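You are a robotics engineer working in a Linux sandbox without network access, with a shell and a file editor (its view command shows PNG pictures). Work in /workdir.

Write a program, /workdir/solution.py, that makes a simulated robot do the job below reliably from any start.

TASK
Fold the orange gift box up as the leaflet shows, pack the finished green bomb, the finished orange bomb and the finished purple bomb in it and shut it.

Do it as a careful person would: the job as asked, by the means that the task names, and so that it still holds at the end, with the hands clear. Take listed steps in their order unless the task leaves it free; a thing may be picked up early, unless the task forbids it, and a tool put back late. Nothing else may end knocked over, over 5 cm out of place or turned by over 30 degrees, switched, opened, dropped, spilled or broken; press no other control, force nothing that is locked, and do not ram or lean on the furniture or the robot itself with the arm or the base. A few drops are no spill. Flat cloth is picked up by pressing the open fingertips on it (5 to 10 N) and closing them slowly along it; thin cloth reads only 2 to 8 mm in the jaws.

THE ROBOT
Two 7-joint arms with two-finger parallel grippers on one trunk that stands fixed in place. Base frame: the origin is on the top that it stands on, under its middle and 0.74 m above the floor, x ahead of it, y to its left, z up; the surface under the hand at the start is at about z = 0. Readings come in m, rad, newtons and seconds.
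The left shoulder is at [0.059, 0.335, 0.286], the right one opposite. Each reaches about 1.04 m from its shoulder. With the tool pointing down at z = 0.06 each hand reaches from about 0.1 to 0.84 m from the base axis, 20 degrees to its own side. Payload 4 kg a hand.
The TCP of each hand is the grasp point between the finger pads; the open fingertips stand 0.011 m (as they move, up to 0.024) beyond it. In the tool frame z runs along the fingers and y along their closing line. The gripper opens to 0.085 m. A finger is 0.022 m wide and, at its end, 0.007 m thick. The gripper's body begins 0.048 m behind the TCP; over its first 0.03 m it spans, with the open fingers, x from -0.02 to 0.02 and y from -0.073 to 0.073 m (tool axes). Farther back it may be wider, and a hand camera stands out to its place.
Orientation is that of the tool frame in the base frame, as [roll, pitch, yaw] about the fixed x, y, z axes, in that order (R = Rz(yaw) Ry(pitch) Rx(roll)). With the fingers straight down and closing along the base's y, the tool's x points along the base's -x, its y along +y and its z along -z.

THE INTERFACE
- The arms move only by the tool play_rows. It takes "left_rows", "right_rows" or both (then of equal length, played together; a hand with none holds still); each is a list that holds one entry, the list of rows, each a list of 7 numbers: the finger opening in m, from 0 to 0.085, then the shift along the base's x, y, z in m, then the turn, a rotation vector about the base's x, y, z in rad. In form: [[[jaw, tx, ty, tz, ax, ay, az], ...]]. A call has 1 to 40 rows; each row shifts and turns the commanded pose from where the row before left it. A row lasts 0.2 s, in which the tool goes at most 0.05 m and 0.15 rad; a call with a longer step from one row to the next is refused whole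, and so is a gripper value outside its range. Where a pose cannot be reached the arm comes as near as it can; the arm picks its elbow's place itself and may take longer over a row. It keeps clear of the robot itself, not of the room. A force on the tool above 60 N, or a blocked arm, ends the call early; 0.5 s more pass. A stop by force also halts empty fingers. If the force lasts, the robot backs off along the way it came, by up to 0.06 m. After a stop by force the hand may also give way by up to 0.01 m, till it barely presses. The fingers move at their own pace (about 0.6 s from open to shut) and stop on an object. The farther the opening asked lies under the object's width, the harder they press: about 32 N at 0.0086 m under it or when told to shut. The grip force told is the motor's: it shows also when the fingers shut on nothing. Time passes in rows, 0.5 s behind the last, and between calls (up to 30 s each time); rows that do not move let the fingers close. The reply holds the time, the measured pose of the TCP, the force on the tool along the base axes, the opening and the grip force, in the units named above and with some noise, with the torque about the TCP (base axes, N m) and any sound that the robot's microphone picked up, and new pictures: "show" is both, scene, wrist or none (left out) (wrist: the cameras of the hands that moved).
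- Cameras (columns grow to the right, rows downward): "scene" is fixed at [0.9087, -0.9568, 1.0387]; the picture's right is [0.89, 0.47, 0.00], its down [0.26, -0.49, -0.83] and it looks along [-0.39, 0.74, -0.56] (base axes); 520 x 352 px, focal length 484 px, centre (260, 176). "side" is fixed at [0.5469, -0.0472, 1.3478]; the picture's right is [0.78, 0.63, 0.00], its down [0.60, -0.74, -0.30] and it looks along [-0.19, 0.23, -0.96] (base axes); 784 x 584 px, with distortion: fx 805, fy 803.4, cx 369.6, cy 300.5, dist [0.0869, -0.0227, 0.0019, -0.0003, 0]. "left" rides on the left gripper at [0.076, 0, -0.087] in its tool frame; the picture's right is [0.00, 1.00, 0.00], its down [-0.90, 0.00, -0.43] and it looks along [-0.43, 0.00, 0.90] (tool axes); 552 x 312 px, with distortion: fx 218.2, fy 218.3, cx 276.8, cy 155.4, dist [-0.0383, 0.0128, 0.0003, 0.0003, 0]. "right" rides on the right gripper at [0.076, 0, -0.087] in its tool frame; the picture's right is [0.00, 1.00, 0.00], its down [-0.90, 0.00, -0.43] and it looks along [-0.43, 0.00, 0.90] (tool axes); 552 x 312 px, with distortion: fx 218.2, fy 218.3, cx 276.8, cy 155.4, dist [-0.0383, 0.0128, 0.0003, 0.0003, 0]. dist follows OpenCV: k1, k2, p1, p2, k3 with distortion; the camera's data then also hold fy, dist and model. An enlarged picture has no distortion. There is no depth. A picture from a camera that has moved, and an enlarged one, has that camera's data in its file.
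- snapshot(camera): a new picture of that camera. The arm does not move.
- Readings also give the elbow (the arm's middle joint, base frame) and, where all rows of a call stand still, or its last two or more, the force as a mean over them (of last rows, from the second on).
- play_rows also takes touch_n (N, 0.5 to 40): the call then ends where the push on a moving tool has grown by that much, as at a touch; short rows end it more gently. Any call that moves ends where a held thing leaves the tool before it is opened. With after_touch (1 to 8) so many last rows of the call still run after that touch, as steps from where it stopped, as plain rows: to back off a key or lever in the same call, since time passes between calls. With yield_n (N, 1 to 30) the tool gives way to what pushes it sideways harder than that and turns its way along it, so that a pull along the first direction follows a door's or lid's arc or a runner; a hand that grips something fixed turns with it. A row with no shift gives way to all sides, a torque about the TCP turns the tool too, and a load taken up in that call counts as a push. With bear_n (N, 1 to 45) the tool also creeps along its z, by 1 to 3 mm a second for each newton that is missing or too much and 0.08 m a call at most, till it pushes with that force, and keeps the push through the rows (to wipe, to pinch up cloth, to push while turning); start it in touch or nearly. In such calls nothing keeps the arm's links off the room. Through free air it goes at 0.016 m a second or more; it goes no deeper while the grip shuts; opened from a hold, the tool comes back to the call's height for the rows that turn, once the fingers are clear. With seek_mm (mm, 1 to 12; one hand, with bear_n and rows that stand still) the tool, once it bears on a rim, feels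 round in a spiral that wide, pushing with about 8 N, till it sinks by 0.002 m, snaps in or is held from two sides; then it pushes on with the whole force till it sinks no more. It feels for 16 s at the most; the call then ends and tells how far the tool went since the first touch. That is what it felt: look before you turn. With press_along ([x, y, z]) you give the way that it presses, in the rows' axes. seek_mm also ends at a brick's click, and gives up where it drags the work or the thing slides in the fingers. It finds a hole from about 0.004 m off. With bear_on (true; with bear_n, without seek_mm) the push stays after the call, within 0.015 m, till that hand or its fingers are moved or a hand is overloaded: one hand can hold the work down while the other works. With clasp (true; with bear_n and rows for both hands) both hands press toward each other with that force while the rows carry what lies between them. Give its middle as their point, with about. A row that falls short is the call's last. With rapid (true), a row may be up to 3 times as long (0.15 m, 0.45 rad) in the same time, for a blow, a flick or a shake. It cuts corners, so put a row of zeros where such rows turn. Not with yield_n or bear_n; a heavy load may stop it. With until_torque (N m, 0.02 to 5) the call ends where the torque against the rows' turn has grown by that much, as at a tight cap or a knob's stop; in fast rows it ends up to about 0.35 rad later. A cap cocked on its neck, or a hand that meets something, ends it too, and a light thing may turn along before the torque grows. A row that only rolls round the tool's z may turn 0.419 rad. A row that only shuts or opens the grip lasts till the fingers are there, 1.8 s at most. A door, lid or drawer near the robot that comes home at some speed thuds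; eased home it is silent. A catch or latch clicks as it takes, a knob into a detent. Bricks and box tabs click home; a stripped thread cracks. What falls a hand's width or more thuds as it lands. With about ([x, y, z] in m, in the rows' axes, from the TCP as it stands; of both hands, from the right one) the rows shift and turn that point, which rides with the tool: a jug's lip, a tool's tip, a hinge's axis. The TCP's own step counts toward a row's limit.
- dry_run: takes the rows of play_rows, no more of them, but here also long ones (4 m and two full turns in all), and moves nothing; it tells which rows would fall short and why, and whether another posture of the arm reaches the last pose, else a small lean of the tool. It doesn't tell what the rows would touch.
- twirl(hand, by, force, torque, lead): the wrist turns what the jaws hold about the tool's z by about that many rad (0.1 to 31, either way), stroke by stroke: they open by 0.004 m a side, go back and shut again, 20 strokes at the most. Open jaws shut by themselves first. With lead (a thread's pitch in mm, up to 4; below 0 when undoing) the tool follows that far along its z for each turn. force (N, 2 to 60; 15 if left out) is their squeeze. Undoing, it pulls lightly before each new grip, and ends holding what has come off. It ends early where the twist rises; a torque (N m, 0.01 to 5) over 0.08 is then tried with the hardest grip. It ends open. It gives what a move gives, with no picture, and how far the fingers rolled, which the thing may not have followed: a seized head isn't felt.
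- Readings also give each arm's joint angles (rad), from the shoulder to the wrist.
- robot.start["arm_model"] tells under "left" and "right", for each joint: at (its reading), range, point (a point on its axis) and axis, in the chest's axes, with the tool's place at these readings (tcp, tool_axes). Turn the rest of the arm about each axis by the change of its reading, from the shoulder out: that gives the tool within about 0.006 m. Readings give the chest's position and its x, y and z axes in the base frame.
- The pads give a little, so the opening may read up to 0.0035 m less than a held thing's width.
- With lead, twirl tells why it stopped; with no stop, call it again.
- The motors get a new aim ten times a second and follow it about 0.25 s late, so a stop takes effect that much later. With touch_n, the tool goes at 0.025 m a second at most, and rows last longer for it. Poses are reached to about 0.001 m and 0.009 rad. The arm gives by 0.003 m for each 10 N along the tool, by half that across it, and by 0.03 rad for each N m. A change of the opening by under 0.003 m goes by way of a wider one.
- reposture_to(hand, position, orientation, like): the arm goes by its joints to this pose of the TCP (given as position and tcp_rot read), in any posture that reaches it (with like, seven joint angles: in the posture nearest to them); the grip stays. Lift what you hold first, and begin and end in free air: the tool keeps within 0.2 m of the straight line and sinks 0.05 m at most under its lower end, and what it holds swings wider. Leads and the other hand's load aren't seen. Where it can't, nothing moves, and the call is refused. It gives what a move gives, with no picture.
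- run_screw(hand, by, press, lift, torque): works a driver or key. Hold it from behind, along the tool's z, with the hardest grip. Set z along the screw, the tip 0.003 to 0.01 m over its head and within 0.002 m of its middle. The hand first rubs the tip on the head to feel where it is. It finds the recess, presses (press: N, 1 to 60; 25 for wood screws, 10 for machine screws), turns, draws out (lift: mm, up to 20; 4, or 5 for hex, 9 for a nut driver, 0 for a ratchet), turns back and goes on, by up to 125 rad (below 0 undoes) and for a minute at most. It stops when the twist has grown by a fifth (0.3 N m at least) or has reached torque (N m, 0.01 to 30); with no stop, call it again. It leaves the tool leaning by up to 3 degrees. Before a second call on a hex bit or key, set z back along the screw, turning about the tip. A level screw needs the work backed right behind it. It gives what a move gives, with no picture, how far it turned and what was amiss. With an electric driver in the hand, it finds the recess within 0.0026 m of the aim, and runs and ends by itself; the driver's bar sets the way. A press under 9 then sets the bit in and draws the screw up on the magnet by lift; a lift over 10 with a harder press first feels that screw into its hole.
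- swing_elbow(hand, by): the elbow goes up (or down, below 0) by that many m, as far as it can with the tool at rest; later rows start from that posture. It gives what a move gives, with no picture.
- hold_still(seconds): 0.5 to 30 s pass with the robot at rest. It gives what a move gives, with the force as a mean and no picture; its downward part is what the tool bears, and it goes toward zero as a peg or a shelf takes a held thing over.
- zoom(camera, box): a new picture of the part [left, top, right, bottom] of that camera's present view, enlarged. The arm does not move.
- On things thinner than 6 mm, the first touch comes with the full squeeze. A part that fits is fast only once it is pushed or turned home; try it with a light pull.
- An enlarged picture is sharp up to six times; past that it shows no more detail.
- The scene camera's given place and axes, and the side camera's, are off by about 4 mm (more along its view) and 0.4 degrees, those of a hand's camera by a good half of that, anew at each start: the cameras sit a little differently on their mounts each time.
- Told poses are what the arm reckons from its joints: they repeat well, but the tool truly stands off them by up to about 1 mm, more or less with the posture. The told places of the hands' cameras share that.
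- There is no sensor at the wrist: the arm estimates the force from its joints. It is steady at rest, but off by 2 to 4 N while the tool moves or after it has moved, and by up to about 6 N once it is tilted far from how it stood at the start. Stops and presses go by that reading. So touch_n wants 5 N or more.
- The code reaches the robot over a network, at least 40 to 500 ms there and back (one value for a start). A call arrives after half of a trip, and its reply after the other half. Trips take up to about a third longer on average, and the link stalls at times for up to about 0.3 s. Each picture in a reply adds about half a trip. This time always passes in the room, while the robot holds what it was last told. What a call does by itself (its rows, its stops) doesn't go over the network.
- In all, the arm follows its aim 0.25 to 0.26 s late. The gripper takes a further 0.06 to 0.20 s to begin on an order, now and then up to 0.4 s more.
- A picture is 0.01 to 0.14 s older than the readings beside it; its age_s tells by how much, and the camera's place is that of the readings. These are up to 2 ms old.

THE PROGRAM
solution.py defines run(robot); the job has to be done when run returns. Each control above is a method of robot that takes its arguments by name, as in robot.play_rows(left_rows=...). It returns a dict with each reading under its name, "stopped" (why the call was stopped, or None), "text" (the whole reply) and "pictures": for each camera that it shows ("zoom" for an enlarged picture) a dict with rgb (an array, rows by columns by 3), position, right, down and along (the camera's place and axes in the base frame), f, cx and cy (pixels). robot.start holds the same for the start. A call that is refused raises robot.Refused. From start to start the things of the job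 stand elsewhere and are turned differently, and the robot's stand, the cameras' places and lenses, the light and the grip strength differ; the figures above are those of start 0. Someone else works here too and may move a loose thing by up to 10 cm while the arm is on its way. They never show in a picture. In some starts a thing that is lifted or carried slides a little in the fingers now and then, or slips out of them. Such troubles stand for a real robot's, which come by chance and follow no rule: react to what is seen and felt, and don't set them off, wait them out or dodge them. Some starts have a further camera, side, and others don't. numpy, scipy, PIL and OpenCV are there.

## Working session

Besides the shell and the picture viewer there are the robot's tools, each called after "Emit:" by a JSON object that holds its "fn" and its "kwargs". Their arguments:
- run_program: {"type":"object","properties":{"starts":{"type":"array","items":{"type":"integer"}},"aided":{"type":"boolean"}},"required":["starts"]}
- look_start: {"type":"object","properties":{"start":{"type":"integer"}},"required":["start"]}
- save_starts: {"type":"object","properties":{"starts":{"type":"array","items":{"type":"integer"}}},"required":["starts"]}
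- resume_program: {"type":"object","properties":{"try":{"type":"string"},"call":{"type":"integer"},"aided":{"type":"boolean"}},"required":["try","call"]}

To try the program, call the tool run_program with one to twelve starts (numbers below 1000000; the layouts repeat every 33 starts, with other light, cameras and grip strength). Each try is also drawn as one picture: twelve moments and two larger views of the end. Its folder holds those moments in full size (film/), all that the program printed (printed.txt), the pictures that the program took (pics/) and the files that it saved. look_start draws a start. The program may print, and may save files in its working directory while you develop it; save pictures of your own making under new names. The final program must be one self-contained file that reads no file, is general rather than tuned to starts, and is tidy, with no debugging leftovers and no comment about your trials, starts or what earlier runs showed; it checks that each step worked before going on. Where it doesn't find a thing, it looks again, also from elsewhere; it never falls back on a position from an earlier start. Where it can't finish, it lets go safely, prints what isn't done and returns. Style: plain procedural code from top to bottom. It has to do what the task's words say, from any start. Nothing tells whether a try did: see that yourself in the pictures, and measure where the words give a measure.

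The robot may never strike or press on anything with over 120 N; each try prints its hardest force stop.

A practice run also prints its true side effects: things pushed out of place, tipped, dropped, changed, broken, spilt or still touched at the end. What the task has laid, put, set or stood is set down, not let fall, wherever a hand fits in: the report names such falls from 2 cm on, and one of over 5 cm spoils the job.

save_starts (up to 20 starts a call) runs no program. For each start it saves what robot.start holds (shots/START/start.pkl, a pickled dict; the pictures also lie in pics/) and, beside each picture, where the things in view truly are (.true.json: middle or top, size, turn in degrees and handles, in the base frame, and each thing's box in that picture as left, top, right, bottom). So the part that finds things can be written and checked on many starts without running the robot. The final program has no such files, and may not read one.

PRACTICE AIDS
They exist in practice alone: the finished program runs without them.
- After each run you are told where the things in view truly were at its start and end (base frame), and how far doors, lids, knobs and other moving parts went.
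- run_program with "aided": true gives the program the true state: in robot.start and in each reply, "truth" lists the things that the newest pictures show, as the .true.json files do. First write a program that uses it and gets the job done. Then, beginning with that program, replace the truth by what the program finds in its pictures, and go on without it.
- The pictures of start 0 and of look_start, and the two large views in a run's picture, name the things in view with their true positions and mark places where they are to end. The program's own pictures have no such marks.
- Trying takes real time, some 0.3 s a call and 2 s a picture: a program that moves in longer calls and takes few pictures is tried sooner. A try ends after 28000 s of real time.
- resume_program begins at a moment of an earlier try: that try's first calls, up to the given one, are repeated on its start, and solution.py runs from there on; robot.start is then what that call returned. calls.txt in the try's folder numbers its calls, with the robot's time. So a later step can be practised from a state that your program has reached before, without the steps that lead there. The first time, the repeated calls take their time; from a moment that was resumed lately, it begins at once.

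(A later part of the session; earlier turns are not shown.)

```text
truly, at the end (base frame, m): orange gift box middle [0.386, -0.158, 0.001], turned 95.0 degrees; finished green bomb middle [0.385, -0.093, 0.029], turned -32.0 degrees; orange gift box inside top [0.382, -0.158, 0.003], turned 95.0 degrees; finished orange bomb middle [0.389, -0.219, 0.029], turned 115.0 degrees; finished purple bomb middle [0.387, -0.155, 0.029], turned -45.0 degrees; orange gift box right wall top middle [0.378, -0.053, 0.07], turned to 82.8 degrees (shut 90.0, open 0.0); orange gift box left wall top middle [0.395, -0.262, 0.07], turned to 91.3 degrees (shut 90.0, open 0.0); orange gift box right front ear middle [0.407, -0.051, 0.034], turned to 89.5 degrees (shut 90.0, open 0.0); orange gift box right lid wing middle [0.377, -0.06, 0.042], turned to 89.3 degrees (shut 90.0, open 0.0); orange gift box right outer wall middle [0.378, -0.051, 0.036], turned to 89.6 degrees (shut 90.0, open 0.0); orange gift box right inner wall middle [0.378, -0.057, 0.037], turned to 96.6 degrees (shut 90.0, open 0.0); orange gift box left front ear middle [0.424, -0.259, 0.034], turned to 89.5 degrees (shut 90.0, open 0.0); orange gift box left lid wing middle [0.393, -0.253, 0.042], turned to 92.5 degrees (shut 90.0, open 0.0); orange gift box left outer wall middle [0.395, -0.264, 0.036], turned to 89.6 degrees (shut 90.0, open 0.0); orange gift box left inner wall middle [0.394, -0.258, 0.036], turned to 88.1 degrees (shut 90.0, open 0.0); orange gift box right back ear middle [0.35, -0.056, 0.033], turned to 89.5 degrees (shut 90.0, open 0.0)
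truly, parts that move: orange gift box front wall turns from 90 (shut) to 0 (open) degrees: 0 at the start, 0 to 151.8 on the way, 89.2 at the end; orange gift box right front ear turns from 90 (shut) to 0 (open) degrees: -0 at the start, -34.4 to 154.8 on the way, 89.5 at the end; orange gift box left front ear turns from 90 (shut) to 0 (open) degrees: -0 at the start, -34.4 to 160.7 on the way, 89.5 at the end; orange gift box right outer wall turns from 90 (shut) to 0 (open) degrees: -0 at the start, -0.1 to 90.3 on the way, 89.6 at the end; orange gift box right wall top turns from 90 (shut) to 0 (open) degrees: -0 at the start, -1.8 to 89.7 on the way, 82.8 at the end; orange gift box right inner wall turns from 90 (shut) to 0 (open) degrees: -0 at the start, -0 to 108.9 on the way, 96.6 at the end; orange gift box left outer wall turns from 90 (shut) to 0 (open) degrees: -0 at the start, -0 to 90.4 on the way, 89.6 at the end; orange gift box back wall turns from 90 (shut) to 0 (open) degrees: -0 at the start, -0.2 to 151.7 on the way, 91.1 at the end
The box is folded, packed and shut.

start 106: the program ran to its end; ended at 1204 s after 504 calls; force stops 0; side effects: none; picture: runs/061_start106/film.png
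truly, at the start (base frame, m): orange gift box middle [0.344, -0.185, 0.001], turned 91.0 degrees; finished green bomb middle [0.198, 0.213, 0.038], turned -178.0 degrees; orange gift box inside top [0.34, -0.185, 0.003], turned 91.0 degrees; finished orange bomb middle [0.185, 0.124, 0.038], turned 160.0 degrees; finished purple bomb middle [0.173, 0.035, 0.038], turned 177.0 degrees; orange gift box right inner wall middle [0.341, 0.029, 0.001], turned to -0.0 degrees (shut 90.0, open 0.0); orange gift box left front ear middle [0.429, -0.311, 0.001], turned to -0.0 degrees (shut 90.0, open 0.0); orange gift box right wall top middle [0.341, -0.007, 0.001], turned to -0.0 degrees (shut 90.0, open 0.0); orange gift box front wall middle [0.429, -0.184, 0.001], turned to 0.0 degrees (shut 90.0, open 0.0); orange gift box right front ear middle [0.426, -0.057, 0.001], turned to -0.0 degrees (shut 90.0, open 0.0); orange gift box right outer wall middle [0.342, -0.044, 0.001], turned to -0.0 degrees (shut 90.0, open 0.0); orange gift box left outer wall middle [0.346, -0.327, 0.001], turned to -0.0 degrees (shut 90.0, open 0.0); orange gift box left wall top middle [0.346, -0.364, 0.001], turned to -0.0 degrees (shut 90.0, open 0.0); orange gift box left inner wall middle [0.347, -0.4, 0.001], turned to -0.0 degrees (shut 90.0, open 0.0); orange gift box left back ear middle [0.262, -0.313, 0.001], turned to 0.0 degrees (shut 90.0, open 0.0); orange gift box right back ear middle [0.258, -0.06, 0.001], turned to 0.0 degrees (shut 90.0, open 0.0)
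truly, at the end (base frame, m): orange gift box middle [0.426, -0.209, 0.001], turned 91.0 degrees; finished green bomb middle [0.198, 0.213, 0.038], turned -178.0 degrees; orange gift box inside top [0.422, -0.209, 0.003], turned 91.0 degrees; finished orange bomb middle [0.185, 0.124, 0.038], turned 160.0 degrees; finished purple bomb middle [0.173, 0.035, 0.038], turned 177.0 degrees; orange gift box tuck flap middle [0.374, -0.21, 0.2], turned to -4.2 degrees (shut 90.0, open 0.0); orange gift box left lid wing middle [0.373, -0.333, 0.119], turned to 0.2 degrees (shut 90.0, open 0.0); orange gift box lid middle [0.37, -0.21, 0.119], turned to 10.3 degrees (shut 90.0, open 0.0); orange gift box left back ear middle [0.396, -0.313, 0.036], turned to 92.3 degrees (shut 90.0, open 0.0); orange gift box left front ear middle [0.46, -0.318, 0.036], turned to 76.2 degrees (shut 90.0, open 0.0); orange gift box back wall middle [0.371, -0.21, 0.035], turned to 83.7 degrees (shut 90.0, open 0.0); orange gift box right lid wing middle [0.369, -0.088, 0.119], turned to 3.7 degrees (shut 90.0, open 0.0); orange gift box left outer wall middle [0.429, -0.351, 0.001], turned to 0.1 degrees (shut 90.0, open 0.0); orange gift box front wall middle [0.48, -0.208, 0.035], turned to 85.6 degrees (shut 90.0, open 0.0); orange gift box left wall top middle [0.43, -0.388, 0.001], turned to -0.2 degrees (shut 90.0, open 0.0); orange gift box left inner wall middle [0.43, -0.424, 0.002], turned to 0.2 degrees (shut 90.0, open 0.0)
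truly, parts that move: orange gift box right inner wall turns from 90 (shut) to 0 (open) degrees: -0 at the start, -0.1 to 124 on the way, 74.1 at the end; orange gift box left front ear turns from 90 (shut) to 0 (open) degrees: -0 at the start, -35.5 to 159 on the way, 76.2 at the end; orange gift box right wall top turns from 90 (shut) to 0 (open) degrees: -0 at the start, -0.2 to 67.3 on the way, 38 at the end; orange gift box front wall turns from 90 (shut) to 0 (open) degrees: 0 at the start, 0 to 152.1 on the way, 85.6 at the end; orange gift box right front ear turns from 90 (shut) to 0 (open) degrees: -0 at the start, -35.5 to 143.6 on the way, 83.9 at the end; orange gift box right outer wall turns from 90 (shut) to 0 (open) degrees: -0 at the start, -0 to 90.9 on the way, 51.2 at the end; orange gift box left outer wall turns from 90 (shut) to 0 (open) degrees: -0 at the start, -0 to 0.7 on the way, 0.1 at the end; orange gift box left wall top turns from 90 (shut) to 0 (open) degrees: -0 at the start, -2 to -0 on the way, -0.2 at the end
Not done: rolling a side wall and all that follows it.

start 109: the program ran to its end; ended at 1331 s after 511 calls; force stops 0; side effects: none; picture: runs/061_start109/film.png
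truly, at the start (base frame, m): orange gift box middle [0.182, -0.135, 0.001], turned 119.0 degrees; finished green bomb middle [0.196, 0.302, 0.038], turned -166.0 degrees; orange gift box inside top [0.178, -0.137, 0.003], turned 119.0 degrees; finished orange bomb middle [0.202, 0.212, 0.038], turned 172.0 degrees; finished purple bomb middle [0.207, 0.122, 0.038], turned -171.0 degrees; orange gift box left front ear middle [0.317, -0.204, 0.001], turned to -0.0 degrees (shut 90.0, open 0.0); orange gift box front wall middle [0.256, -0.093, 0.001], turned to 0.0 degrees (shut 90.0, open 0.0); gift board middle [0.202, 0.212, 0.006], turned -176.0 degrees; orange gift box left outer wall middle [0.251, -0.258, 0.001], turned to -0.0 degrees (shut 90.0, open 0.0); orange gift box left wall top middle [0.269, -0.29, 0.001], turned to -0.0 degrees (shut 90.0, open 0.0); orange gift box left inner wall middle [0.287, -0.322, 0.001], turned to -0.0 degrees (shut 90.0, open 0.0); orange gift box right front ear middle [0.193, 0.017, 0.001], turned to -0.0 degrees (shut 90.0, open 0.0)
truly, at the end (base frame, m): orange gift box middle [0.275, -0.223, 0.001], turned 67.0 degrees; finished green bomb middle [0.298, -0.167, 0.029], turned -136.0 degrees; orange gift box inside top [0.271, -0.221, 0.003], turned 67.0 degrees; finished orange bomb middle [0.249, -0.275, 0.029], turned 172.0 degrees; finished purple bomb middle [0.278, -0.222, 0.029], turned -173.0 degrees; orange gift box right wall top middle [0.317, -0.127, 0.07], turned to 84.3 degrees (shut 90.0, open 0.0); orange gift box left wall top middle [0.234, -0.319, 0.07], turned to 93.6 degrees (shut 90.0, open 0.0); orange gift box right front ear middle [0.343, -0.139, 0.034], turned to 89.5 degrees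 (shut 90.0, open 0.0); orange gift box right lid wing middle [0.313, -0.133, 0.042], turned to 89.2 degrees (shut 90.0, open 0.0); orange gift box right outer wall middle [0.318, -0.125, 0.036], turned to 89.6 degrees (shut 90.0, open 0.0); orange gift box left front ear middle [0.26, -0.33, 0.034], turned to 89.5 degrees (shut 90.0, open 0.0); orange gift box right inner wall middle [0.315, -0.13, 0.037], turned to 95.1 degrees (shut 90.0, open 0.0); orange gift box left lid wing middle [0.236, -0.311, 0.042], turned to 92.1 degrees (shut 90.0, open 0.0); orange gift box left outer wall middle [0.232, -0.321, 0.036], turned to 89.6 degrees (shut 90.0, open 0.0); orange gift box left inner wall middle [0.235, -0.316, 0.036], turned to 85.8 degrees (shut 90.0, open 0.0); orange gift box right back ear middle [0.291, -0.116, 0.033], turned to 89.5 degrees (shut 90.0, open 0.0)
truly, parts that move: orange gift box left front ear turns from 90 (shut) to 0 (open) degrees: -0 at the start, -38.7 to 161.4 on the way, 89.5 at the end; orange gift box front wall turns from 90 (shut) to 0 (open) degrees: 0 at the start, -0.3 to 152.8 on the way, 89.2 at the end; orange gift box left outer wall turns from 90 (shut) to 0 (open) degrees: -0 at the start, -0 to 90.4 on the way, 89.6 at the end; orange gift box left wall top turns from 90 (shut) to 0 (open) degrees: -0 at the start, -1.9 to 100.5 on the way, 93.6 at the end; orange gift box left inner wall turns from 90 (shut) to 0 (open) degrees: -0 at the start, -0 to 108.3 on the way, 85.8 at the end; orange gift box right front ear turns from 90 (shut) to 0 (open) degrees: -0 at the start, -38.7 to 158.3 on the way, 89.5 at the end; orange gift box left back ear turns from 90 (shut) to 0 (open) degrees: 0 at the start, -43.5 to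 159.6 on the way, 89.5 at the end; orange gift box left lid wing turns from 90 (shut) to 0 (open) degrees: 0 at the start, 0 to 170.3 on the way, 92.1 at the end
The box is folded, packed and shut.

start 114: the program ran to its end; ended at 1283 s after 438 calls; force stops 0; side effects: none; picture: runs/061_start114/film.png
truly, at the start (base frame, m): orange gift box middle [0.275, -0.306, 0.001], turned 68.0 degrees; finished green bomb middle [0.204, 0.135, 0.038], turned 81.0 degrees; orange gift box inside top [0.271, -0.304, 0.003], turned 68.0 degrees; finished orange bomb middle [0.119, 0.164, 0.038], turned 59.0 degrees; finished purple bomb middle [0.034, 0.193, 0.038], turned 76.0 degrees; orange gift box front wall middle [0.354, -0.338, 0.001], turned to 0.0 degrees (shut 90.0, open 0.0); orange gift box left front ear middle [0.304, -0.455, 0.001], turned to -0.0 degrees (shut 90.0, open 0.0); orange gift box right front ear middle [0.401, -0.22, 0.001], turned to -0.0 degrees (shut 90.0, open 0.0); orange gift box right inner wall middle [0.356, -0.107, 0.001], turned to -0.0 degrees (shut 90.0, open 0.0); orange gift box left outer wall middle [0.221, -0.437, 0.001], turned to -0.0 degrees (shut 90.0, open 0.0); orange gift box right wall top middle [0.343, -0.14, 0.001], turned to -0.0 degrees (shut 90.0, open 0.0); orange gift box left wall top middle [0.207, -0.471, 0.001], turned to -0.0 degrees (shut 90.0, open 0.0); orange gift box right outer wall middle [0.329, -0.175, 0.001], turned to -0.0 degrees (shut 90.0, open 0.0); orange gift box left inner wall middle [0.193, -0.504, 0.001], turned to -0.0 degrees (shut 90.0, open 0.0); orange gift box back wall middle [0.196, -0.273, 0.001], turned to -0.0 degrees (shut 90.0, open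 0.0); orange gift box left back ear middle [0.149, -0.391, 0.001], turned to 0.0 degrees (shut 90.0, open 0.0)
truly, at the end (base frame, m): orange gift box middle [0.344, -0.224, 0.001], turned 72.0 degrees; finished green bomb middle [0.36, -0.164, 0.029], turned 95.0 degrees; orange gift box inside top [0.34, -0.222, 0.003], turned 72.0 degrees; finished orange bomb middle [0.328, -0.283, 0.029], turned 57.0 degrees; finished purple bomb middle [0.346, -0.223, 0.029], turned 92.0 degrees; orange gift box left wall top middle [0.311, -0.323, 0.07], turned to 92.7 degrees (shut 90.0, open 0.0); orange gift box right wall top middle [0.377, -0.124, 0.07], turned to 85.7 degrees (shut 90.0, open 0.0); orange gift box left front ear middle [0.339, -0.332, 0.034], turned to 89.5 degrees (shut 90.0, open 0.0); orange gift box left lid wing middle [0.312, -0.316, 0.042], turned to 89.2 degrees (shut 90.0, open 0.0); orange gift box left outer wall middle [0.31, -0.325, 0.036], turned to 89.6 degrees (shut 90.0, open 0.0); orange gift box left inner wall middle [0.312, -0.32, 0.036], turned to 86.7 degrees (shut 90.0, open 0.0); orange gift box right front ear middle [0.404, -0.134, 0.034], turned to 89.5 degrees (shut 90.0, open 0.0); orange gift box right lid wing middle [0.373, -0.13, 0.042], turned to 89.2 degrees (shut 90.0, open 0.0); orange gift box right outer wall middle [0.378, -0.122, 0.036], turned to 89.6 degrees (shut 90.0, open 0.0); orange gift box right inner wall middle [0.376, -0.127, 0.037], turned to 93.7 degrees (shut 90.0, open 0.0); orange gift box left back ear middle [0.285, -0.314, 0.033], turned to 89.5 degrees (shut 90.0, open 0.0)
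truly, parts that move: orange gift box front wall turns from 90 (shut) to 0 (open) degrees: 0 at the start, -0.2 to 151.9 on the way, 89.2 at the end; orange gift box left front ear turns from 90 (shut) to 0 (open) degrees: -0 at the start, -35 to 159.4 on the way, 89.5 at the end; orange gift box right front ear turns from 90 (shut) to 0 (open) degrees: -0 at the start, -35 to 159.2 on the way, 89.5 at the end; orange gift box right inner wall turns from 90 (shut) to 0 (open) degrees: -0 at the start, -0 to 109.4 on the way, 93.7 at the end; orange gift box left outer wall turns from 90 (shut) to 0 (open) degrees: -0 at the start, -0 to 90.4 on the way, 89.6 at the end; orange gift box right wall top turns from 90 (shut) to 0 (open) degrees: -0 at the start, -0.1 to 100.5 on the way, 85.7 at the end; orange gift box left wall top turns from 90 (shut) to 0 (open) degrees: -0 at the start, -1.9 to 100.4 on the way, 92.7 at the end; orange gift box right outer wall turns from 90 (shut) to 0 (open) degrees: -0 at the start, -0 to 90.4 on the way, 89.6 at the end
The box is folded, packed and shut.

start 118: the program ran to its end; ended at 1470 s after 501 calls; force stops 0; side effects: none; picture: runs/061_start118/film.png
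truly, at the start (base frame, m): orange gift box middle [0.272, -0.184, 0.001], turned 61.0 degrees; finished green bomb middle [0.336, 0.308, 0.038], turned -159.0 degrees; orange gift box inside top [0.268, -0.182, 0.003], turned 61.0 degrees; finished orange bomb middle [0.354, 0.22, 0.038], turned 179.0 degrees; finished purple bomb middle [0.371, 0.132, 0.038], turned -164.0 degrees; orange gift box right front ear middle [0.407, -0.115, 0.001], turned to -0.0 degrees (shut 90.0, open 0.0); orange gift box front wall middle [0.346, -0.226, 0.001], turned to 0.0 degrees (shut 90.0, open 0.0); orange gift box right outer wall middle [0.341, -0.061, 0.001], turned to -0.0 degrees (shut 90.0, open 0.0); orange gift box right wall top middle [0.359, -0.029, 0.001], turned to -0.0 degrees (shut 90.0, open 0.0); orange gift box right inner wall middle [0.377, 0.003, 0.001], turned to -0.0 degrees (shut 90.0, open 0.0); gift board middle [0.354, 0.22, 0.006], turned -169.0 degrees; orange gift box right back ear middle [0.261, -0.033, 0.001], turned to 0.0 degrees (shut 90.0, open 0.0); orange gift box left front ear middle [0.283, -0.336, 0.001], turned to -0.0 degrees (shut 90.0, open 0.0); orange gift box back wall middle [0.197, -0.142, 0.001], turned to -0.0 degrees (shut 90.0, open 0.0); orange gift box left outer wall middle [0.202, -0.308, 0.001], turned to -0.0 degrees (shut 90.0, open 0.0); orange gift box right lid wing middle [0.184, 0.006, 0.001], turned to 0.0 degrees (shut 90.0, open 0.0)
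truly, at the end (base frame, m): orange gift box middle [0.385, -0.158, 0.001], turned 93.0 degrees; finished green bomb middle [0.383, -0.096, 0.029], turned -115.0 degrees; orange gift box inside top [0.381, -0.159, 0.003], turned 93.0 degrees; finished orange bomb middle [0.386, -0.219, 0.029], turned -112.0 degrees; finished purple bomb middle [0.386, -0.158, 0.029], turned -162.0 degrees; orange gift box left wall top middle [0.391, -0.263, 0.07], turned to 91.9 degrees (shut 90.0, open 0.0); orange gift box right wall top middle [0.379, -0.054, 0.07], turned to 84.8 degrees (shut 90.0, open 0.0); orange gift box right front ear middle [0.409, -0.053, 0.034], turned to 89.5 degrees (shut 90.0, open 0.0); orange gift box left front ear middle [0.42, -0.261, 0.034], turned to 89.5 degrees (shut 90.0, open 0.0); orange gift box right lid wing middle [0.378, -0.061, 0.042], turned to 89.2 degrees (shut 90.0, open 0.0); orange gift box left lid wing middle [0.389, -0.255, 0.042], turned to 92.3 degrees (shut 90.0, open 0.0); orange gift box left outer wall middle [0.391, -0.265, 0.036], turned to 89.6 degrees (shut 90.0, open 0.0); orange gift box right outer wall middle [0.379, -0.051, 0.036], turned to 89.6 degrees (shut 90.0, open 0.0); orange gift box right inner wall middle [0.38, -0.057, 0.037], turned to 94.5 degrees (shut 90.0, open 0.0); orange gift box left inner wall middle [0.391, -0.259, 0.036], turned to 87.5 degrees (shut 90.0, open 0.0); orange gift box left back ear middle [0.363, -0.264, 0.033], turned to 89.5 degrees (shut 90.0, open 0.0)
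truly, parts that move: orange gift box right front ear turns from 90 (shut) to 0 (open) degrees: -0 at the start, -27.6 to 158.4 on the way, 89.5 at the end; orange gift box front wall turns from 90 (shut) to 0 (open) degrees: 0 at the start, 0 to 150.1 on the way, 89.2 at the end; orange gift box right outer wall turns from 90 (shut) to 0 (open) degrees: -0 at the start, -0.1 to 90.4 on the way, 89.6 at the end; orange gift box right wall top turns from 90 (shut) to 0 (open) degrees: -0 at the start, -1.9 to 101 on the way, 84.8 at the end; orange gift box right inner wall turns from 90 (shut) to 0 (open) degrees: -0 at the start, -0 to 108.7 on the way, 94.5 at the end; orange gift box right back ear turns from 90 (shut) to 0 (open) degrees: 0 at the start, -39.4 to 155 on the way, 89.4 at the end; orange gift box left front ear turns from 90 (shut) to 0 (open) degrees: -0 at the start, -27.6 to 163.4 on the way, 89.5 at the end; orange gift box back wall turns from 90 (shut) to 0 (open) degrees: -0 at the start, -0 to 152.6 on the way, 91.1 at the end
The box is folded, packed and shut.

start 122: the program ran to its end; ended at 1218 s after 473 calls; force stops 0; side effects: none; picture: runs/061_start122/film.png
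truly, at the start (base frame, m): orange gift box middle [0.29, 0.143, 0.001], turned 70.0 degrees; finished green bomb middle [0.096, 0.574, 0.038], turned -93.0 degrees; orange gift box inside top [0.286, 0.145, 0.003], turned 70.0 degrees; finished orange bomb middle [0.184, 0.553, 0.038], turned -115.0 degrees; finished purple bomb middle [0.271, 0.532, 0.038], turned -98.0 degrees; orange gift box left front ear middle [0.326, -0.004, 0.001], turned to -0.0 degrees (shut 90.0, open 0.0); orange gift box front wall middle [0.37, 0.114, 0.001], turned to 0.0 degrees (shut 90.0, open 0.0); orange gift box left outer wall middle [0.242, 0.01, 0.001], turned to -0.0 degrees (shut 90.0, open 0.0); orange gift box left wall top middle [0.23, -0.025, 0.001], turned to -0.0 degrees (shut 90.0, open 0.0); orange gift box left inner wall middle [0.218, -0.059, 0.001], turned to -0.0 degrees (shut 90.0, open 0.0); orange gift box left back ear middle [0.168, 0.052, 0.001], turned to 0.0 degrees (shut 90.0, open 0.0); orange gift box right front ear middle [0.412, 0.234, 0.001], turned to -0.0 degrees (shut 90.0, open 0.0); orange gift box back wall middle [0.209, 0.172, 0.001], turned to -0.0 degrees (shut 90.0, open 0.0); gift board middle [0.184, 0.553, 0.006], turned -103.0 degrees; orange gift box right outer wall middle [0.338, 0.276, 0.001], turned to -0.0 degrees (shut 90.0, open 0.0); orange gift box left lid wing middle [0.089, 0.085, 0.001], turned to 0.0 degrees (shut 90.0, open 0.0)
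truly, at the end (base frame, m): orange gift box middle [0.402, -0.12, 0.001], turned 92.0 degrees; finished green bomb middle [0.4, -0.057, 0.029], turned -99.0 degrees; finished orange bomb middle [0.403, -0.185, 0.029], turned -111.0 degrees; finished purple bomb middle [0.402, -0.121, 0.029], turned -99.0 degrees; orange gift box left wall top middle [0.405, -0.224, 0.07], turned to 84.2 degrees (shut 90.0, open 0.0); orange gift box right wall top middle [0.399, -0.015, 0.07], turned to 86.7 degrees (shut 90.0, open 0.0); orange gift box left front ear middle [0.434, -0.223, 0.034], turned to 89.5 degrees (shut 90.0, open 0.0); orange gift box right front ear middle [0.428, -0.015, 0.034], turned to 89.5 degrees (shut 90.0, open 0.0); orange gift box left lid wing middle [0.404, -0.217, 0.042], turned to 89.2 degrees (shut 90.0, open 0.0); orange gift box left outer wall middle [0.406, -0.227, 0.036], turned to 89.6 degrees (shut 90.0, open 0.0); orange gift box right lid wing middle [0.397, -0.022, 0.042], turned to 89.2 degrees (shut 90.0, open 0.0); orange gift box right outer wall middle [0.398, -0.013, 0.036], turned to 89.6 degrees (shut 90.0, open 0.0); orange gift box left inner wall middle [0.405, -0.221, 0.037], turned to 95.2 degrees (shut 90.0, open 0.0); orange gift box right inner wall middle [0.399, -0.019, 0.037], turned to 92.7 degrees (shut 90.0, open 0.0); orange gift box left back ear middle [0.377, -0.225, 0.034], turned to 89.5 degrees (shut 90.0, open 0.0); orange gift box right back ear middle [0.371, -0.016, 0.034], turned to 89.5 degrees (shut 90.0, open 0.0)
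truly, parts that move: orange gift box left front ear turns from 90 (shut) to 0 (open) degrees: -0 at the start, -41.4 to 160.5 on the way, 89.5 at the end; orange gift box front wall turns from 90 (shut) to 0 (open) degrees: 0 at the start, 0 to 153.4 on the way, 89.3 at the end; orange gift box left outer wall turns from 90 (shut) to 0 (open) degrees: -0 at the start, -0.1 to 90.1 on the way, 89.6 at the end; orange gift box left wall top turns from 90 (shut) to 0 (open) degrees: -0 at the start, -1.9 to 99.5 on the way, 84.2 at the end; orange gift box left inner wall turns from 90 (shut) to 0 (open) degrees: -0 at the start, -0 to 108.5 on the way, 95.2 at the end; orange gift box left back ear turns from 90 (shut) to 0 (open) degrees: 0 at the start, -43.6 to 155.8 on the way, 89.5 at the end; orange gift box right front ear turns from 90 (shut) to 0 (open) degrees: -0 at the start, -41.4 to 159.2 on the way, 89.5 at the end; orange gift box back wall turns from 90 (shut) to 0 (open) degrees: -0 at the start, -0 to 153.7 on the way, 91.1 at the end
Trouble in creasing the tuck: a pose is out of reach
The box is folded, packed and shut.

start 130: the program ran to its end; ended at 294 s after 122 calls; force stops 0; side effects: none; picture: runs/061_start130/film.png
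truly, at the start (base frame, m): orange gift box middle [0.252, -0.091, 0.001], turned 78.0 degrees; finished green bomb middle [-0.002, 0.159, 0.038], turned -68.0 degrees; orange gift box inside top [0.248, -0.09, 0.003], turned 78.0 degrees; finished orange bomb middle [0.086, 0.178, 0.038], turned -90.0 degrees; finished purple bomb middle [0.174, 0.196, 0.038], turned -73.0 degrees; orange gift box right front ear middle [0.36, 0.016, 0.001], turned to -0.0 degrees (shut 90.0, open 0.0); orange gift box front wall middle [0.336, -0.108, 0.001], turned to 0.0 degrees (shut 90.0, open 0.0); orange gift box right outer wall middle [0.281, 0.048, 0.001], turned to -0.0 degrees (shut 90.0, open 0.0); orange gift box right wall top middle [0.289, 0.084, 0.001], turned to -0.0 degrees (shut 90.0, open 0.0); orange gift box right inner wall middle [0.296, 0.12, 0.001], turned to -0.0 degrees (shut 90.0, open 0.0); orange gift box right back ear middle [0.196, 0.051, 0.001], turned to 0.0 degrees (shut 90.0, open 0.0); orange gift box back wall middle [0.168, -0.073, 0.001], turned to -0.0 degrees (shut 90.0, open 0.0); orange gift box left front ear middle [0.308, -0.232, 0.001], turned to -0.0 degrees (shut 90.0, open 0.0); orange gift box left outer wall middle [0.223, -0.229, 0.001], turned to -0.0 degrees (shut 90.0, open 0.0); orange gift box right lid wing middle [0.111, 0.064, 0.001], turned to 0.0 degrees (shut 90.0, open 0.0); orange gift box left wall top middle [0.216, -0.265, 0.001], turned to -0.0 degrees (shut 90.0, open 0.0)
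truly, at the end (base frame, m): orange gift box middle [0.252, -0.091, 0.001], turned 78.0 degrees; finished green bomb middle [-0.002, 0.159, 0.038], turned -68.0 degrees; orange gift box inside top [0.248, -0.09, 0.003], turned 78.0 degrees; finished orange bomb middle [0.086, 0.178, 0.038], turned -90.0 degrees; finished purple bomb middle [0.174, 0.196, 0.038], turned -73.0 degrees; orange gift box left front ear middle [0.308, -0.232, 0.001], turned to -0.0 degrees (shut 90.0, open 0.0); orange gift box left inner wall middle [0.208, -0.301, 0.001], turned to -0.0 degrees (shut 90.0, open 0.0); orange gift box left wall top middle [0.216, -0.265, 0.001], turned to -0.0 degrees (shut 90.0, open 0.0); orange gift box left outer wall middle [0.223, -0.229, 0.001], turned to -0.0 degrees (shut 90.0, open 0.0); orange gift box right inner wall middle [0.296, 0.12, 0.001], turned to -0.0 degrees (shut 90.0, open 0.0); orange gift box front wall middle [0.336, -0.108, 0.001], turned to 0.0 degrees (shut 90.0, open 0.0); orange gift box right wall top middle [0.289, 0.084, 0.001], turned to -0.0 degrees (shut 90.0, open 0.0); orange gift box left back ear middle [0.144, -0.198, 0.001], turned to 0.0 degrees (shut 90.0, open 0.0); orange gift box right outer wall middle [0.281, 0.048, 0.001], turned to -0.0 degrees (shut 90.0, open 0.0); orange gift box right front ear middle [0.36, 0.016, 0.001], turned to -0.0 degrees (shut 90.0, open 0.0)
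truly, parts that move: orange gift box right front ear turns from 90 (shut) to 0 (open) degrees: -0 at the start, -0 to -0 on the way, -0 at the end; orange gift box front wall turns from 90 (shut) to 0 (open) degrees: 0 at the start, 0 to 0 on the way, 0 at the end; orange gift box right outer wall turns from 90 (shut) to 0 (open) degrees: -0 at the start, -0 to -0 on the way, -0 at the end; orange gift box right wall top turns from 90 (shut) to 0 (open) degrees: -0 at the start, -0 to -0 on the way, -0 at the end; orange gift box right inner wall turns from 90 (shut) to 0 (open) degrees: -0 at the start, -0 to -0 on the way, -0 at the end; orange gift box right back ear turns from 90 (shut) to 0 (open) degrees: 0 at the start, 0 to 0 on the way, 0 at the end; orange gift box back wall turns from 90 (shut) to 0 (open) degrees: -0 at the start, -0 to -0 on the way, -0 at the end; orange gift box left front ear turns from 90 (shut) to 0 (open) degrees: -0 at the start, -0 to -0 on the way, -0 at the end
Trouble in creasing the front wall: a pose is out of reach
Trouble in creasing the front wall: a pose is out of reach
Trouble in creasing the front wall: a pose is out of reach
Trouble in creasing the front wall: a pose is out of reach
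Trouble in creasing the front wall: a pose is out of reach
Trouble in creasing the front wall: a pose is out of reach
Not done: creasing the front wall and all that follows it.

start 113: the program ran to its end; ended at 1082 s after 301 calls; force stops 0; side effects: giftbox on the floor; picture: runs/061_start113/film.png
truly, at the start (base frame, m): orange gift box middle [0.204, -0.101, 0.001], turned 58.0 degrees; finished green bomb middle [0.393, 0.2, 0.038], turned -130.0 degrees; orange gift box inside top [0.201, -0.099, 0.003], turned 58.0 degrees; finished orange bomb middle [0.451, 0.131, 0.038], turned -152.0 degrees; finished purple bomb middle [0.509, 0.062, 0.038], turned -135.0 degrees; gift board middle [0.451, 0.131, 0.006], turned -140.0 degrees; orange gift box front wall middle [0.276, -0.146, 0.001], turned to 0.0 degrees (shut 90.0, open 0.0); orange gift box right front ear middle [0.343, -0.039, 0.001], turned to -0.0 degrees (shut 90.0, open 0.0); orange gift box right inner wall middle [0.32, 0.081, 0.001], turned to -0.0 degrees (shut 90.0, open 0.0); orange gift box left front ear middle [0.207, -0.253, 0.001], turned to -0.0 degrees (shut 90.0, open 0.0); orange gift box right outer wall middle [0.28, 0.019, 0.001], turned to -0.0 degrees (shut 90.0, open 0.0); orange gift box right wall top middle [0.3, 0.05, 0.001], turned to -0.0 degrees (shut 90.0, open 0.0); orange gift box left outer wall middle [0.128, -0.22, 0.001], turned to -0.0 degrees (shut 90.0, open 0.0); orange gift box back wall middle [0.132, -0.055, 0.001], turned to -0.0 degrees (shut 90.0, open 0.0); orange gift box right back ear middle [0.201, 0.051, 0.001], turned to 0.0 degrees (shut 90.0, open 0.0); orange gift box left wall top middle [0.109, -0.252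, 0.001], turned to -0.0 degrees (shut 90.0, open 0.0)
truly, at the end (base frame, m): orange gift box middle [0.409, -0.373, -0.734], turned -157.0 degrees; finished green bomb middle [0.393, 0.2, 0.038], turned -130.0 degrees; orange gift box inside top [0.407, -0.369, -0.735], turned -157.0 degrees; finished orange bomb middle [0.451, 0.131, 0.038], turned -152.0 degrees; finished purple bomb middle [0.509, 0.062, 0.038], turned -135.0 degrees; gift board middle [0.451, 0.131, 0.006], turned -140.0 degrees
truly, parts that move: orange gift box front wall turns from 90 (shut) to 0 (open) degrees: 0 at the start, -0.8 to 30 on the way, 12.2 at the end; orange gift box right front ear turns from 90 (shut) to 0 (open) degrees: -0 at the start, -1.7 to 1.4 on the way, -0.9 at the end; orange gift box right inner wall turns from 90 (shut) to 0 (open) degrees: -0 at the start, -0 to 0.2 on the way, 0 at the end; orange gift box left front ear turns from 90 (shut) to 0 (open) degrees: -0 at the start, -0 to 0.1 on the way, 0 at the end; orange gift box right outer wall turns from 90 (shut) to 0 (open) degrees: -0 at the start, -0.3 to -0 on the way, -0.1 at the end; orange gift box right wall top turns from 90 (shut) to 0 (open) degrees: -0 at the start, -0.2 to -0 on the way, -0.2 at the end; orange gift box left outer wall turns from 90 (shut) to 0 (open) degrees: -0 at the start, -0.3 to 0.1 on the way, -0.3 at the end; orange gift box back wall turns from 90 (shut) to 0 (open) degrees: -0 at the start, -0.1 to 0.4 on the way, -0.1 at the end
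Trouble in creasing the back wall: finding the box again
Not done: finding the box again and all that follows it.

start 127: the program ran to its end; ended at 1047 s after 357 calls; force stops 0; side effects: giftbox on the floor; picture: runs/061_start127/film.png
truly, at the start (base frame, m): orange gift box middle [0.175, -0.195, 0.001], turned 59.0 degrees; finished green bomb middle [0.312, 0.305, 0.038], turned -121.0 degrees; orange gift box inside top [0.172, -0.193, 0.003], turned 59.0 degrees; finished orange bomb middle [0.38, 0.246, 0.038], turned -143.0 degrees; finished purple bomb middle [0.449, 0.188, 0.038], turned -126.0 degrees; orange gift box right front ear middle [0.312, -0.131, 0.001], turned to -0.0 degrees (shut 90.0, open 0.0); gift board middle [0.38, 0.246, 0.006], turned -131.0 degrees; orange gift box front wall middle [0.248, -0.24, 0.001], turned to -0.0 degrees (shut 90.0, open 0.0); orange gift box right wall top middle [0.268, -0.043, 0.001], turned to -0.0 degrees (shut 90.0, open 0.0); orange gift box right outer wall middle [0.248, -0.074, 0.001], turned to -0.0 degrees (shut 90.0, open 0.0); orange gift box right inner wall middle [0.286, -0.012, 0.001], turned to -0.0 degrees (shut 90.0, open 0.0); orange gift box right back ear middle [0.169, -0.043, 0.001], turned to 0.0 degrees (shut 90.0, open 0.0); orange gift box left front ear middle [0.181, -0.347, 0.001], turned to -0.0 degrees (shut 90.0, open 0.0)
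truly, at the end (base frame, m): orange gift box middle [0.804, -0.309, -0.739], turned -169.0 degrees; finished green bomb middle [0.312, 0.305, 0.038], turned -121.0 degrees; finished orange bomb middle [0.38, 0.246, 0.038], turned -143.0 degrees; finished purple bomb middle [0.449, 0.188, 0.038], turned -126.0 degrees; gift board middle [0.38, 0.246, 0.006], turned -131.0 degrees
truly, parts that move: orange gift box right front ear turns from 90 (shut) to 0 (open) degrees: -0 at the start, -0.3 to 0.3 on the way, 0.1 at the end; orange gift box front wall turns from 90 (shut) to 0 (open) degrees: -0 at the start, -0.3 to 0.1 on the way, 0 at the end; orange gift box right wall top turns from 90 (shut) to 0 (open) degrees: -0 at the start, -0.2 to -0 on the way, -0 at the end; orange gift box right outer wall turns from 90 (shut) to 0 (open) degrees: -0 at the start, -0.1 to 0.1 on the way, 0.1 at the end; orange gift box right inner wall turns from 90 (shut) to 0 (open) degrees: -0 at the start, -0 to 0.1 on the way, 0.1 at the end; orange gift box right back ear turns from 90 (shut) to 0 (open) degrees: 0 at the start, 0 to 0.3 on the way, 0 at the end; orange gift box left front ear turns from 90 (shut) to 0 (open) degrees: -0 at the start, -0.1 to 0.4 on the way, 0.4 at the end; orange gift box left outer wall turns from 90 (shut) to 0 (open) degrees: -0 at the start, -0.3 to 0.1 on the way, -0.3 at the end
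Trouble in creasing the front wall: a pose is out of reach
Trouble in creasing the front wall: a pose is out of reach
Trouble in creasing the front wall: a pose is out of reach
Trouble in turning the ears in: stopped in row 17 (left hand): the arm was blocked (upper arm on something outside); the commanded pose is now the measured one
Trouble in turning the ears in: stopped in row 17 (left hand): the arm was blocked (upper arm on something outside); the commanded pose is now the measured one
Trouble in turning the ears in: stopped in row 17 (left hand): the arm was blocked (forearm on something outside); the commanded pose is now the measured one
Trouble in turning the ears in: a pose is out of reach
Trouble in turning the ears in: stopped in row 17 (left hand): the arm was blocked (upper arm on something outside); the commanded pose is now the measured one
Not done: turning the ears in and all that follows it.

start 117: the program ran to its end; ended at 1691 s after 616 calls; force stops 0; side effects: none; picture: runs/061_start117/film.png
truly, at the start (base frame, m): orange gift box middle [0.138, 0.099, 0.001], turned -89.0 degrees; finished green bomb middle [0.263, -0.218, 0.038], turned 176.0 degrees; orange gift box inside top [0.142, 0.099, 0.003], turned -89.0 degrees; finished orange bomb middle [0.241, -0.305, 0.038], turned 154.0 degrees; finished purple bomb middle [0.219, -0.392, 0.038], turned 171.0 degrees; box leaflet middle [0.571, -0.046, 0.133], turned -104.0 degrees; orange gift box tuck flap middle [0.389, 0.103, 0.001], turned to -0.0 degrees (shut 90.0, open 0.0); gift board middle [0.241, -0.305, 0.006], turned 166.0 degrees; orange gift box right lid wing middle [0.309, -0.021, 0.001], turned to 0.0 degrees (shut 90.0, open 0.0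); orange gift box lid middle [0.308, 0.102, 0.001], turned to -0.0 degrees (shut 90.0, open 0.0); orange gift box right back ear middle [0.224, -0.026, 0.001], turned to 0.0 degrees (shut 90.0, open 0.0); orange gift box left lid wing middle [0.306, 0.224, 0.001], turned to 0.0 degrees (shut 90.0, open 0.0)
truly, at the end (base frame, m): orange gift box middle [0.302, 0.211, 0.001], turned 113.0 degrees; finished green bomb middle [0.274, 0.272, 0.029], turned 156.0 degrees; orange gift box inside top [0.299, 0.21, 0.003], turned 113.0 degrees; finished orange bomb middle [0.33, 0.155, 0.029], turned 130.0 degrees; finished purple bomb middle [0.305, 0.214, 0.029], turned 112.0 degrees; orange gift box right wall top middle [0.262, 0.308, 0.07], turned to 92.9 degrees (shut 90.0, open 0.0); orange gift box left wall top middle [0.342, 0.115, 0.07], turned to 84.5 degrees (shut 90.0, open 0.0); orange gift box right front ear middle [0.289, 0.319, 0.034], turned to 89.5 degrees (shut 90.0, open 0.0); orange gift box right lid wing middle [0.264, 0.301, 0.042], turned to 89.2 degrees (shut 90.0, open 0.0); orange gift box right outer wall middle [0.261, 0.31, 0.036], turned to 89.6 degrees (shut 90.0, open 0.0); orange gift box left lid wing middle [0.339, 0.121, 0.042], turned to 89.2 degrees (shut 90.0, open 0.0); orange gift box right inner wall middle [0.264, 0.305, 0.036], turned to 86.4 degrees (shut 90.0, open 0.0); orange gift box left back ear middle [0.317, 0.104, 0.033], turned to 89.5 degrees (shut 90.0, open 0.0); orange gift box left outer wall middle [0.344, 0.112, 0.036], turned to 89.6 degrees (shut 90.0, open 0.0); orange gift box left inner wall middle [0.341, 0.118, 0.037], turned to 94.9 degrees (shut 90.0, open 0.0); orange gift box right back ear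 middle [0.236, 0.297, 0.033], turned to 89.5 degrees (shut 90.0, open 0.0)
truly, parts that move: orange gift box tuck flap turns from 90 (shut) to 0 (open) degrees: -0 at the start, -7.9 to 114 on the way, 88.2 at the end; orange gift box right lid wing turns from 90 (shut) to 0 (open) degrees: 0 at the start, 0 to 167.5 on the way, 89.2 at the end; orange gift box lid turns from 90 (shut) to 0 (open) degrees: -0 at the start, -48.9 to 91.4 on the way, 91.4 at the end; orange gift box right back ear turns from 90 (shut) to 0 (open) degrees: 0 at the start, -32.1 to 157.2 on the way, 89.5 at the end; orange gift box left lid wing turns from 90 (shut) to 0 (open) degrees: 0 at the start, -22.8 to 167.6 on the way, 89.2 at the end; orange gift box left back ear turns from 90 (shut) to 0 (open) degrees: 0 at the start, -34.2 to 158 on the way, 89.5 at the end; orange gift box left inner wall turns from 90 (shut) to 0 (open) degrees: -0 at the start, -0 to 108 on the way, 94.9 at the end; orange gift box left wall top turns from 90 (shut) to 0 (open) degrees: -0 at the start, -1.8 to 98.9 on the way, 84.5 at the end
The box is folded, packed and shut.
```

```bash
cd /workdir; tail -20 top.log; cat lg.py; python3 lg.py 061 100 | cut -c1-220 | tail -75
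```

```text
  PID USER      PR  NI    VIRT    RES    SHR S  %CPU  %MEM     TIME+ COMMAND
  439 root      20   0   32476  26340   5104 S   5.0   0.6   5:58.49 python3.13
    1 root      10 -10   68644  15496  10128 S   0.0   0.4   2:31.69 process_a+
    2 root      20   0       0      0      0 S   0.0   0.0   0:00.01 kthreadd
    3 root      20   0       0      0      0 S   0.0   0.0   0:00.00 pool_work+
    4 root       0 -20       0      0      0 I   0.0   0.0   0:00.00 kworker/R+
09:14:42
  PID USER      PR  NI    VIRT    RES    SHR S  %CPU  %MEM     TIME+ COMMAND
    1 root      10 -10   68604  15460  10128 S   0.0   0.4   2:31.85 process_a+
    2 root      20   0       0      0      0 S   0.0   0.0   0:00.01 kthreadd
    3 root      20   0       0      0      0 S   0.0   0.0   0:00.00 pool_work+
    4 root       0 -20       0      0      0 I   0.0   0.0   0:00.00 kworker/R+
    5 root       0 -20       0      0      0 I   0.0   0.0   0:00.00 kworker/R+
09:15:43
  PID USER      PR  NI    VIRT    RES    SHR S  %CPU  %MEM     TIME+ COMMAND
    1 root      10 -10   68580  15436  10128 S   0.0   0.4   2:31.99 process_a+
    2 root      20   0       0      0      0 S   0.0   0.0   0:00.01 kthreadd
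    3 root      20   0       0      0      0 S   0.0   0.0   0:00.00 pool_work+
    4 root       0 -20       0      0      0 I   0.0   0.0   0:00.00 kworker/R+
    5 root       0 -20       0      0      0 I   0.0   0.0   0:00.00 kworker/R+
"""lg.py RUN START [from-pattern] [keys]: condensed log; only angles that changed by >=2 since last shown"""
import sys,re
run,st=sys.argv[1:3]; frm=sys.argv[3] if len(sys.argv)>3 else ''; skip=sys.argv[4] if len(sys.argv)>4 else '^hold|^room \\d+, 0 at|^touched|^at |^closed|^ear|^edge'
on=not frm; last={}; lb=''
for l in open(f'runs/{run}_start{st}/log.txt'):
    l=re.sub(r'\s+',' ',l).replace('. ',' ').replace('.]',']').replace('[ ','[').strip()
    if frm and re.search(frm,l): on=True
    if not on or re.search(skip,l): continue
    a={k:int(v) for k,v in re.findall(r' ([A-Z]{1,3})=(-?\d+)',l)}; l=re.sub(r' [A-Z]{1,3}=-?\d+','',l)
    m=re.search(r' \[[-\d t]+\]$',l)
    if m:
        ch={k:a.get(k,0) for k in {*a,*last} if abs(a.get(k,0)-last.get(k,0))>=(2 if k in('BW','FW','L','TF') else 4)}; last.update(ch)
        if m.group(0)==lb: l=l[:m.start()]
        lb=m.group(0); l+=''.join(f' {k}={v}' for k,v in sorted(ch.items()))
    print(l[:230])
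t=open(f'runs/{run}_start{st}/printed.txt').read()
if 'Traceback' in t: print(t[t.index('Traceback'):][-700:])
== turning a wing in [350 -205 90] RLW=101
#91 look 0.93 t=907 err[-0.6 -1.9 0.4]
#92 look 0.96 t=917 err[-0.6 -3 0.3]
bent l [43 133 135] F[-0 2 8] g3 [351 -205 90] BW=84 L=-48 TF=90
STOP a pose is out of reach left hand out of reach, approached as far as the arm can: row 13 (row 13: the arm would meet the other arm; short by 0.012 m and 0.0 rad)
FAILED creasing the tuck: a pose is out of reach BW=86 L=-23 TF=45
STOP a pose is out of reach left hand out of reach, approached as far as the arm can: row 2 (row 2: the arm would meet the other arm; short by 0.013 m and 0.0 rad)
STOP a pose is out of reach left hand out of reach, approached as far as the arm can: row 1 (row 1: the arm would meet the other arm; short by 0.013 m and 0.0 rad)
#94 look 0.95 t=978 err[1.4 -0.9 0 ]/86/-21/52
== creasing the tuck [353 -197 82] L=-21 TF=52
room -9, 25 at [392.5 -158 90.5]
carried to [392.5 -158 90.5] l [31 -51 200] F[0 -1 0] g29 [394 -156 91]
#96 look 0.98 t=1008 err[0.3 -1.6 -0.2]
#98 look 0.96 t=1013 err[-1.1 -2 -0.4]
grip green right 0 -19
#99 bomb green 0.69 [278 144 37.5] err [2 -4 -0.5]
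#100 bomb green 0.76 [278 145 37.5] err [2 -3 -0.5]
STOP stopped in row 6 (right hand): the held thing left the tool; the commanded pose is now the measured one
FAILED packing the green bomb: the green bomb was not picked up
STOP stopped in row 1 (right hand): the held thing left the tool; the commanded pose is now the measured one
#102 look 0.98 t=1066 err[0.1 -1.5 -0.3]
== packing the green bomb
#104 bomb green 0.53 [261 -11 25.5] err [-1 -5 -2.5]
room -3, 24 at [380 -251 68]
carried to [380 -251 68] r [29 -51 200] F[0 2 -1] g30 [385 -240 69]
#106 look 0.83 t=1102 err[0.4 -2.8 -0.5]
#108 look 0.93 t=1108 err[-0.6 -1.3 -0.4]
grip green right 0 9
#109 bomb green 0.67 [263 -7 25.5] err [1 -1 -2.5]
#110 bomb green 0.65 [262 -7 25.5] err [0 -1 -2.5]
FAILED packing the green bomb: the green bomb was not picked up
#112 look 0.84 t=1156 err[0.3 -2.3 -0.4]
== packing the green bomb
#114 bomb green 0.59 [259 -7 25.5] err [-3 -3 -2.5]
#116 look 0.93 t=1169 err[-0.7 -1.2 -0.5]
grip green right 0 -1
#117 bomb green 0.64 [263 -4 25.5] err [1 0 -2.5]
#118 bomb green 0.67 [260 -5 25.5] err [-2 -1 -2.5]
FAILED packing the green bomb: the green bomb was not picked up
#120 look 0.83 t=1216 err[0.6 -2.6 -0.4]
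== packing the green bomb
#122 bomb green 0.57 [258 -4 25.5] err [-4 -3 -2.5]
#124 look 0.91 t=1229 err[-0.9 -1.4 -0.4]
grip green right 0 -1
#125 bomb green 0.65 [262 -3 25.5] err [0 -2 -2.5]
#126 bomb green 0.67 [260 -3 25.5] err [-2 -2 -2.5]
FAILED packing the green bomb: the green bomb was not picked up
#128 look 0.84 t=1277 err[0.3 -2.6 -0.5]
== packing the green bomb
#130 bomb green 0.58 [261 -3 25.5] err [-1 -3 -2.5]
#132 look 0.91 t=1290 err[-1 -1.2 -0.4]
grip green right 0 -1
#133 bomb green 0.63 [261 -3 25.5] err [-1 -3 -2.5]
#134 bomb green 0.67 [260 -1 25.5] err [-2 -1 -2.5]
FAILED packing the green bomb: the green bomb was not picked up
#136 look 0.82 t=1339 err[0.5 -2.5 -0.4]
== packing the green bomb
#138 bomb green 0.58 [259 -1 25.5] err [-3 -3 -2.5]
#140 look 0.94 t=1354 err[-0.8 -1.4 -0.4]
grip green right 0 -1
#141 bomb green 0.65 [262 1 25.5] err [0 -1 -2.5]
#142 bomb green 0.67 [260 0 25.5] err [-2 -2 -2.5]
FAILED packing the green bomb: the green bomb was not picked up
#144 look 0.84 t=1402 err[0.5 -2.3 -0.4]
== packing the green bomb
#146 bomb green 0.59 [262 0 25.5] err [0 -3 -2.5]
#148 look 0.94 t=1415 err[-0.8 -1.3 -0.4]
grip green right 0 -11
#149 bomb green 0.60 [263 1 25.5] err [1 -2 -2.5]
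#150 bomb green 0.65 [261 3 25.5] err [-1 0 -2.5]
FAILED packing the green bomb: the green bomb was not picked up
#152 look 0.84 t=1464 err[0.6 -2.2 -0.4]
== packing the green bomb
end
clock 1481.1 {'green': array([185., 202., 28]), 'orange': array([388., 302., 38]), 'purple': array([454., 364., 38])}
```

```bash
cd /workdir && python3 lg.py 061 130 | cut -c1-330 | head -40
```

```text
#8 survey 0.96 t=28 err[-0 -0.2 -0 ] [([-0.9, 1.2, -3.7, -2.1, 0.3, 1.2]), ([2 , 0.6, -2.8, 0 , -2.6, 1.5])]
green [-1 160 37.5] 0.59
purple [175 197 37.5] 0.63
orange [89 176 37.5] 0.71
room -47, 5 at [325 -194 88] [252 -91 78]
STOP a pose is out of reach left hand out of reach, approached as far as the arm can: row 3 (row 3: the arm would meet the other arm; short by 0.035 m and 0.0 rad)
FAILED creasing the front wall: a pose is out of reach
#10 look 0.98 t=72 err[-0.1 -0.1 0 ]
== creasing the front wall
room -47, 5 at [325 -194 88]
STOP a pose is out of reach left hand out of reach, approached as far as the arm can: row 2 (row 2: the arm would meet the other arm; short by 0.005 m and 0.0 rad)
FAILED creasing the front wall: a pose is out of reach
#12 look 0.98 t=113 err[-0 -0 0]
== creasing the front wall
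room -46, 5 at [325 -194 88]
STOP a pose is out of reach left hand out of reach, approached as far as the arm can: row 3 (row 3: the arm would meet the other arm; short by 0.037 m and 0.0 rad)
FAILED creasing the front wall: a pose is out of reach
#14 look 0.98 t=154 err[-0 -0 0]
== creasing the front wall
room -46, 5 at [325 -194 88]
STOP a pose is out of reach left hand out of reach, approached as far as the arm can: row 2 (row 2: the arm would meet the other arm; short by 0.008 m and 0.0 rad)
FAILED creasing the front wall: a pose is out of reach
#16 look 0.98 t=195 err[0.2 -0 0 ]
== creasing the front wall
room -46, 5 at [325 -194 88]
STOP a pose is out of reach left hand out of reach, approached as far as the arm can: row 2 (row 2: the arm would meet the other arm; short by 0.006 m and 0.0 rad)
FAILED creasing the front wall: a pose is out of reach
#18 look 0.97 t=237 err[-0 -0 0]
== creasing the front wall
room -46, 5 at [325 -194 88]
STOP a pose is out of reach left hand out of reach, approached as far as the arm can: row 2 (row 2: the arm would meet the other arm; short by 0.008 m and 0.0 rad)
FAILED creasing the front wall: a pose is out of reach
#20 look 0.98 t=278 err[-0.1 -0.1 0 ]
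== creasing the front wall
end
clock 294.0 {'green': array([192., 300., 38]), 'orange': array([229., 218., 38]), 'purple': array([265., 136., 38])}
```

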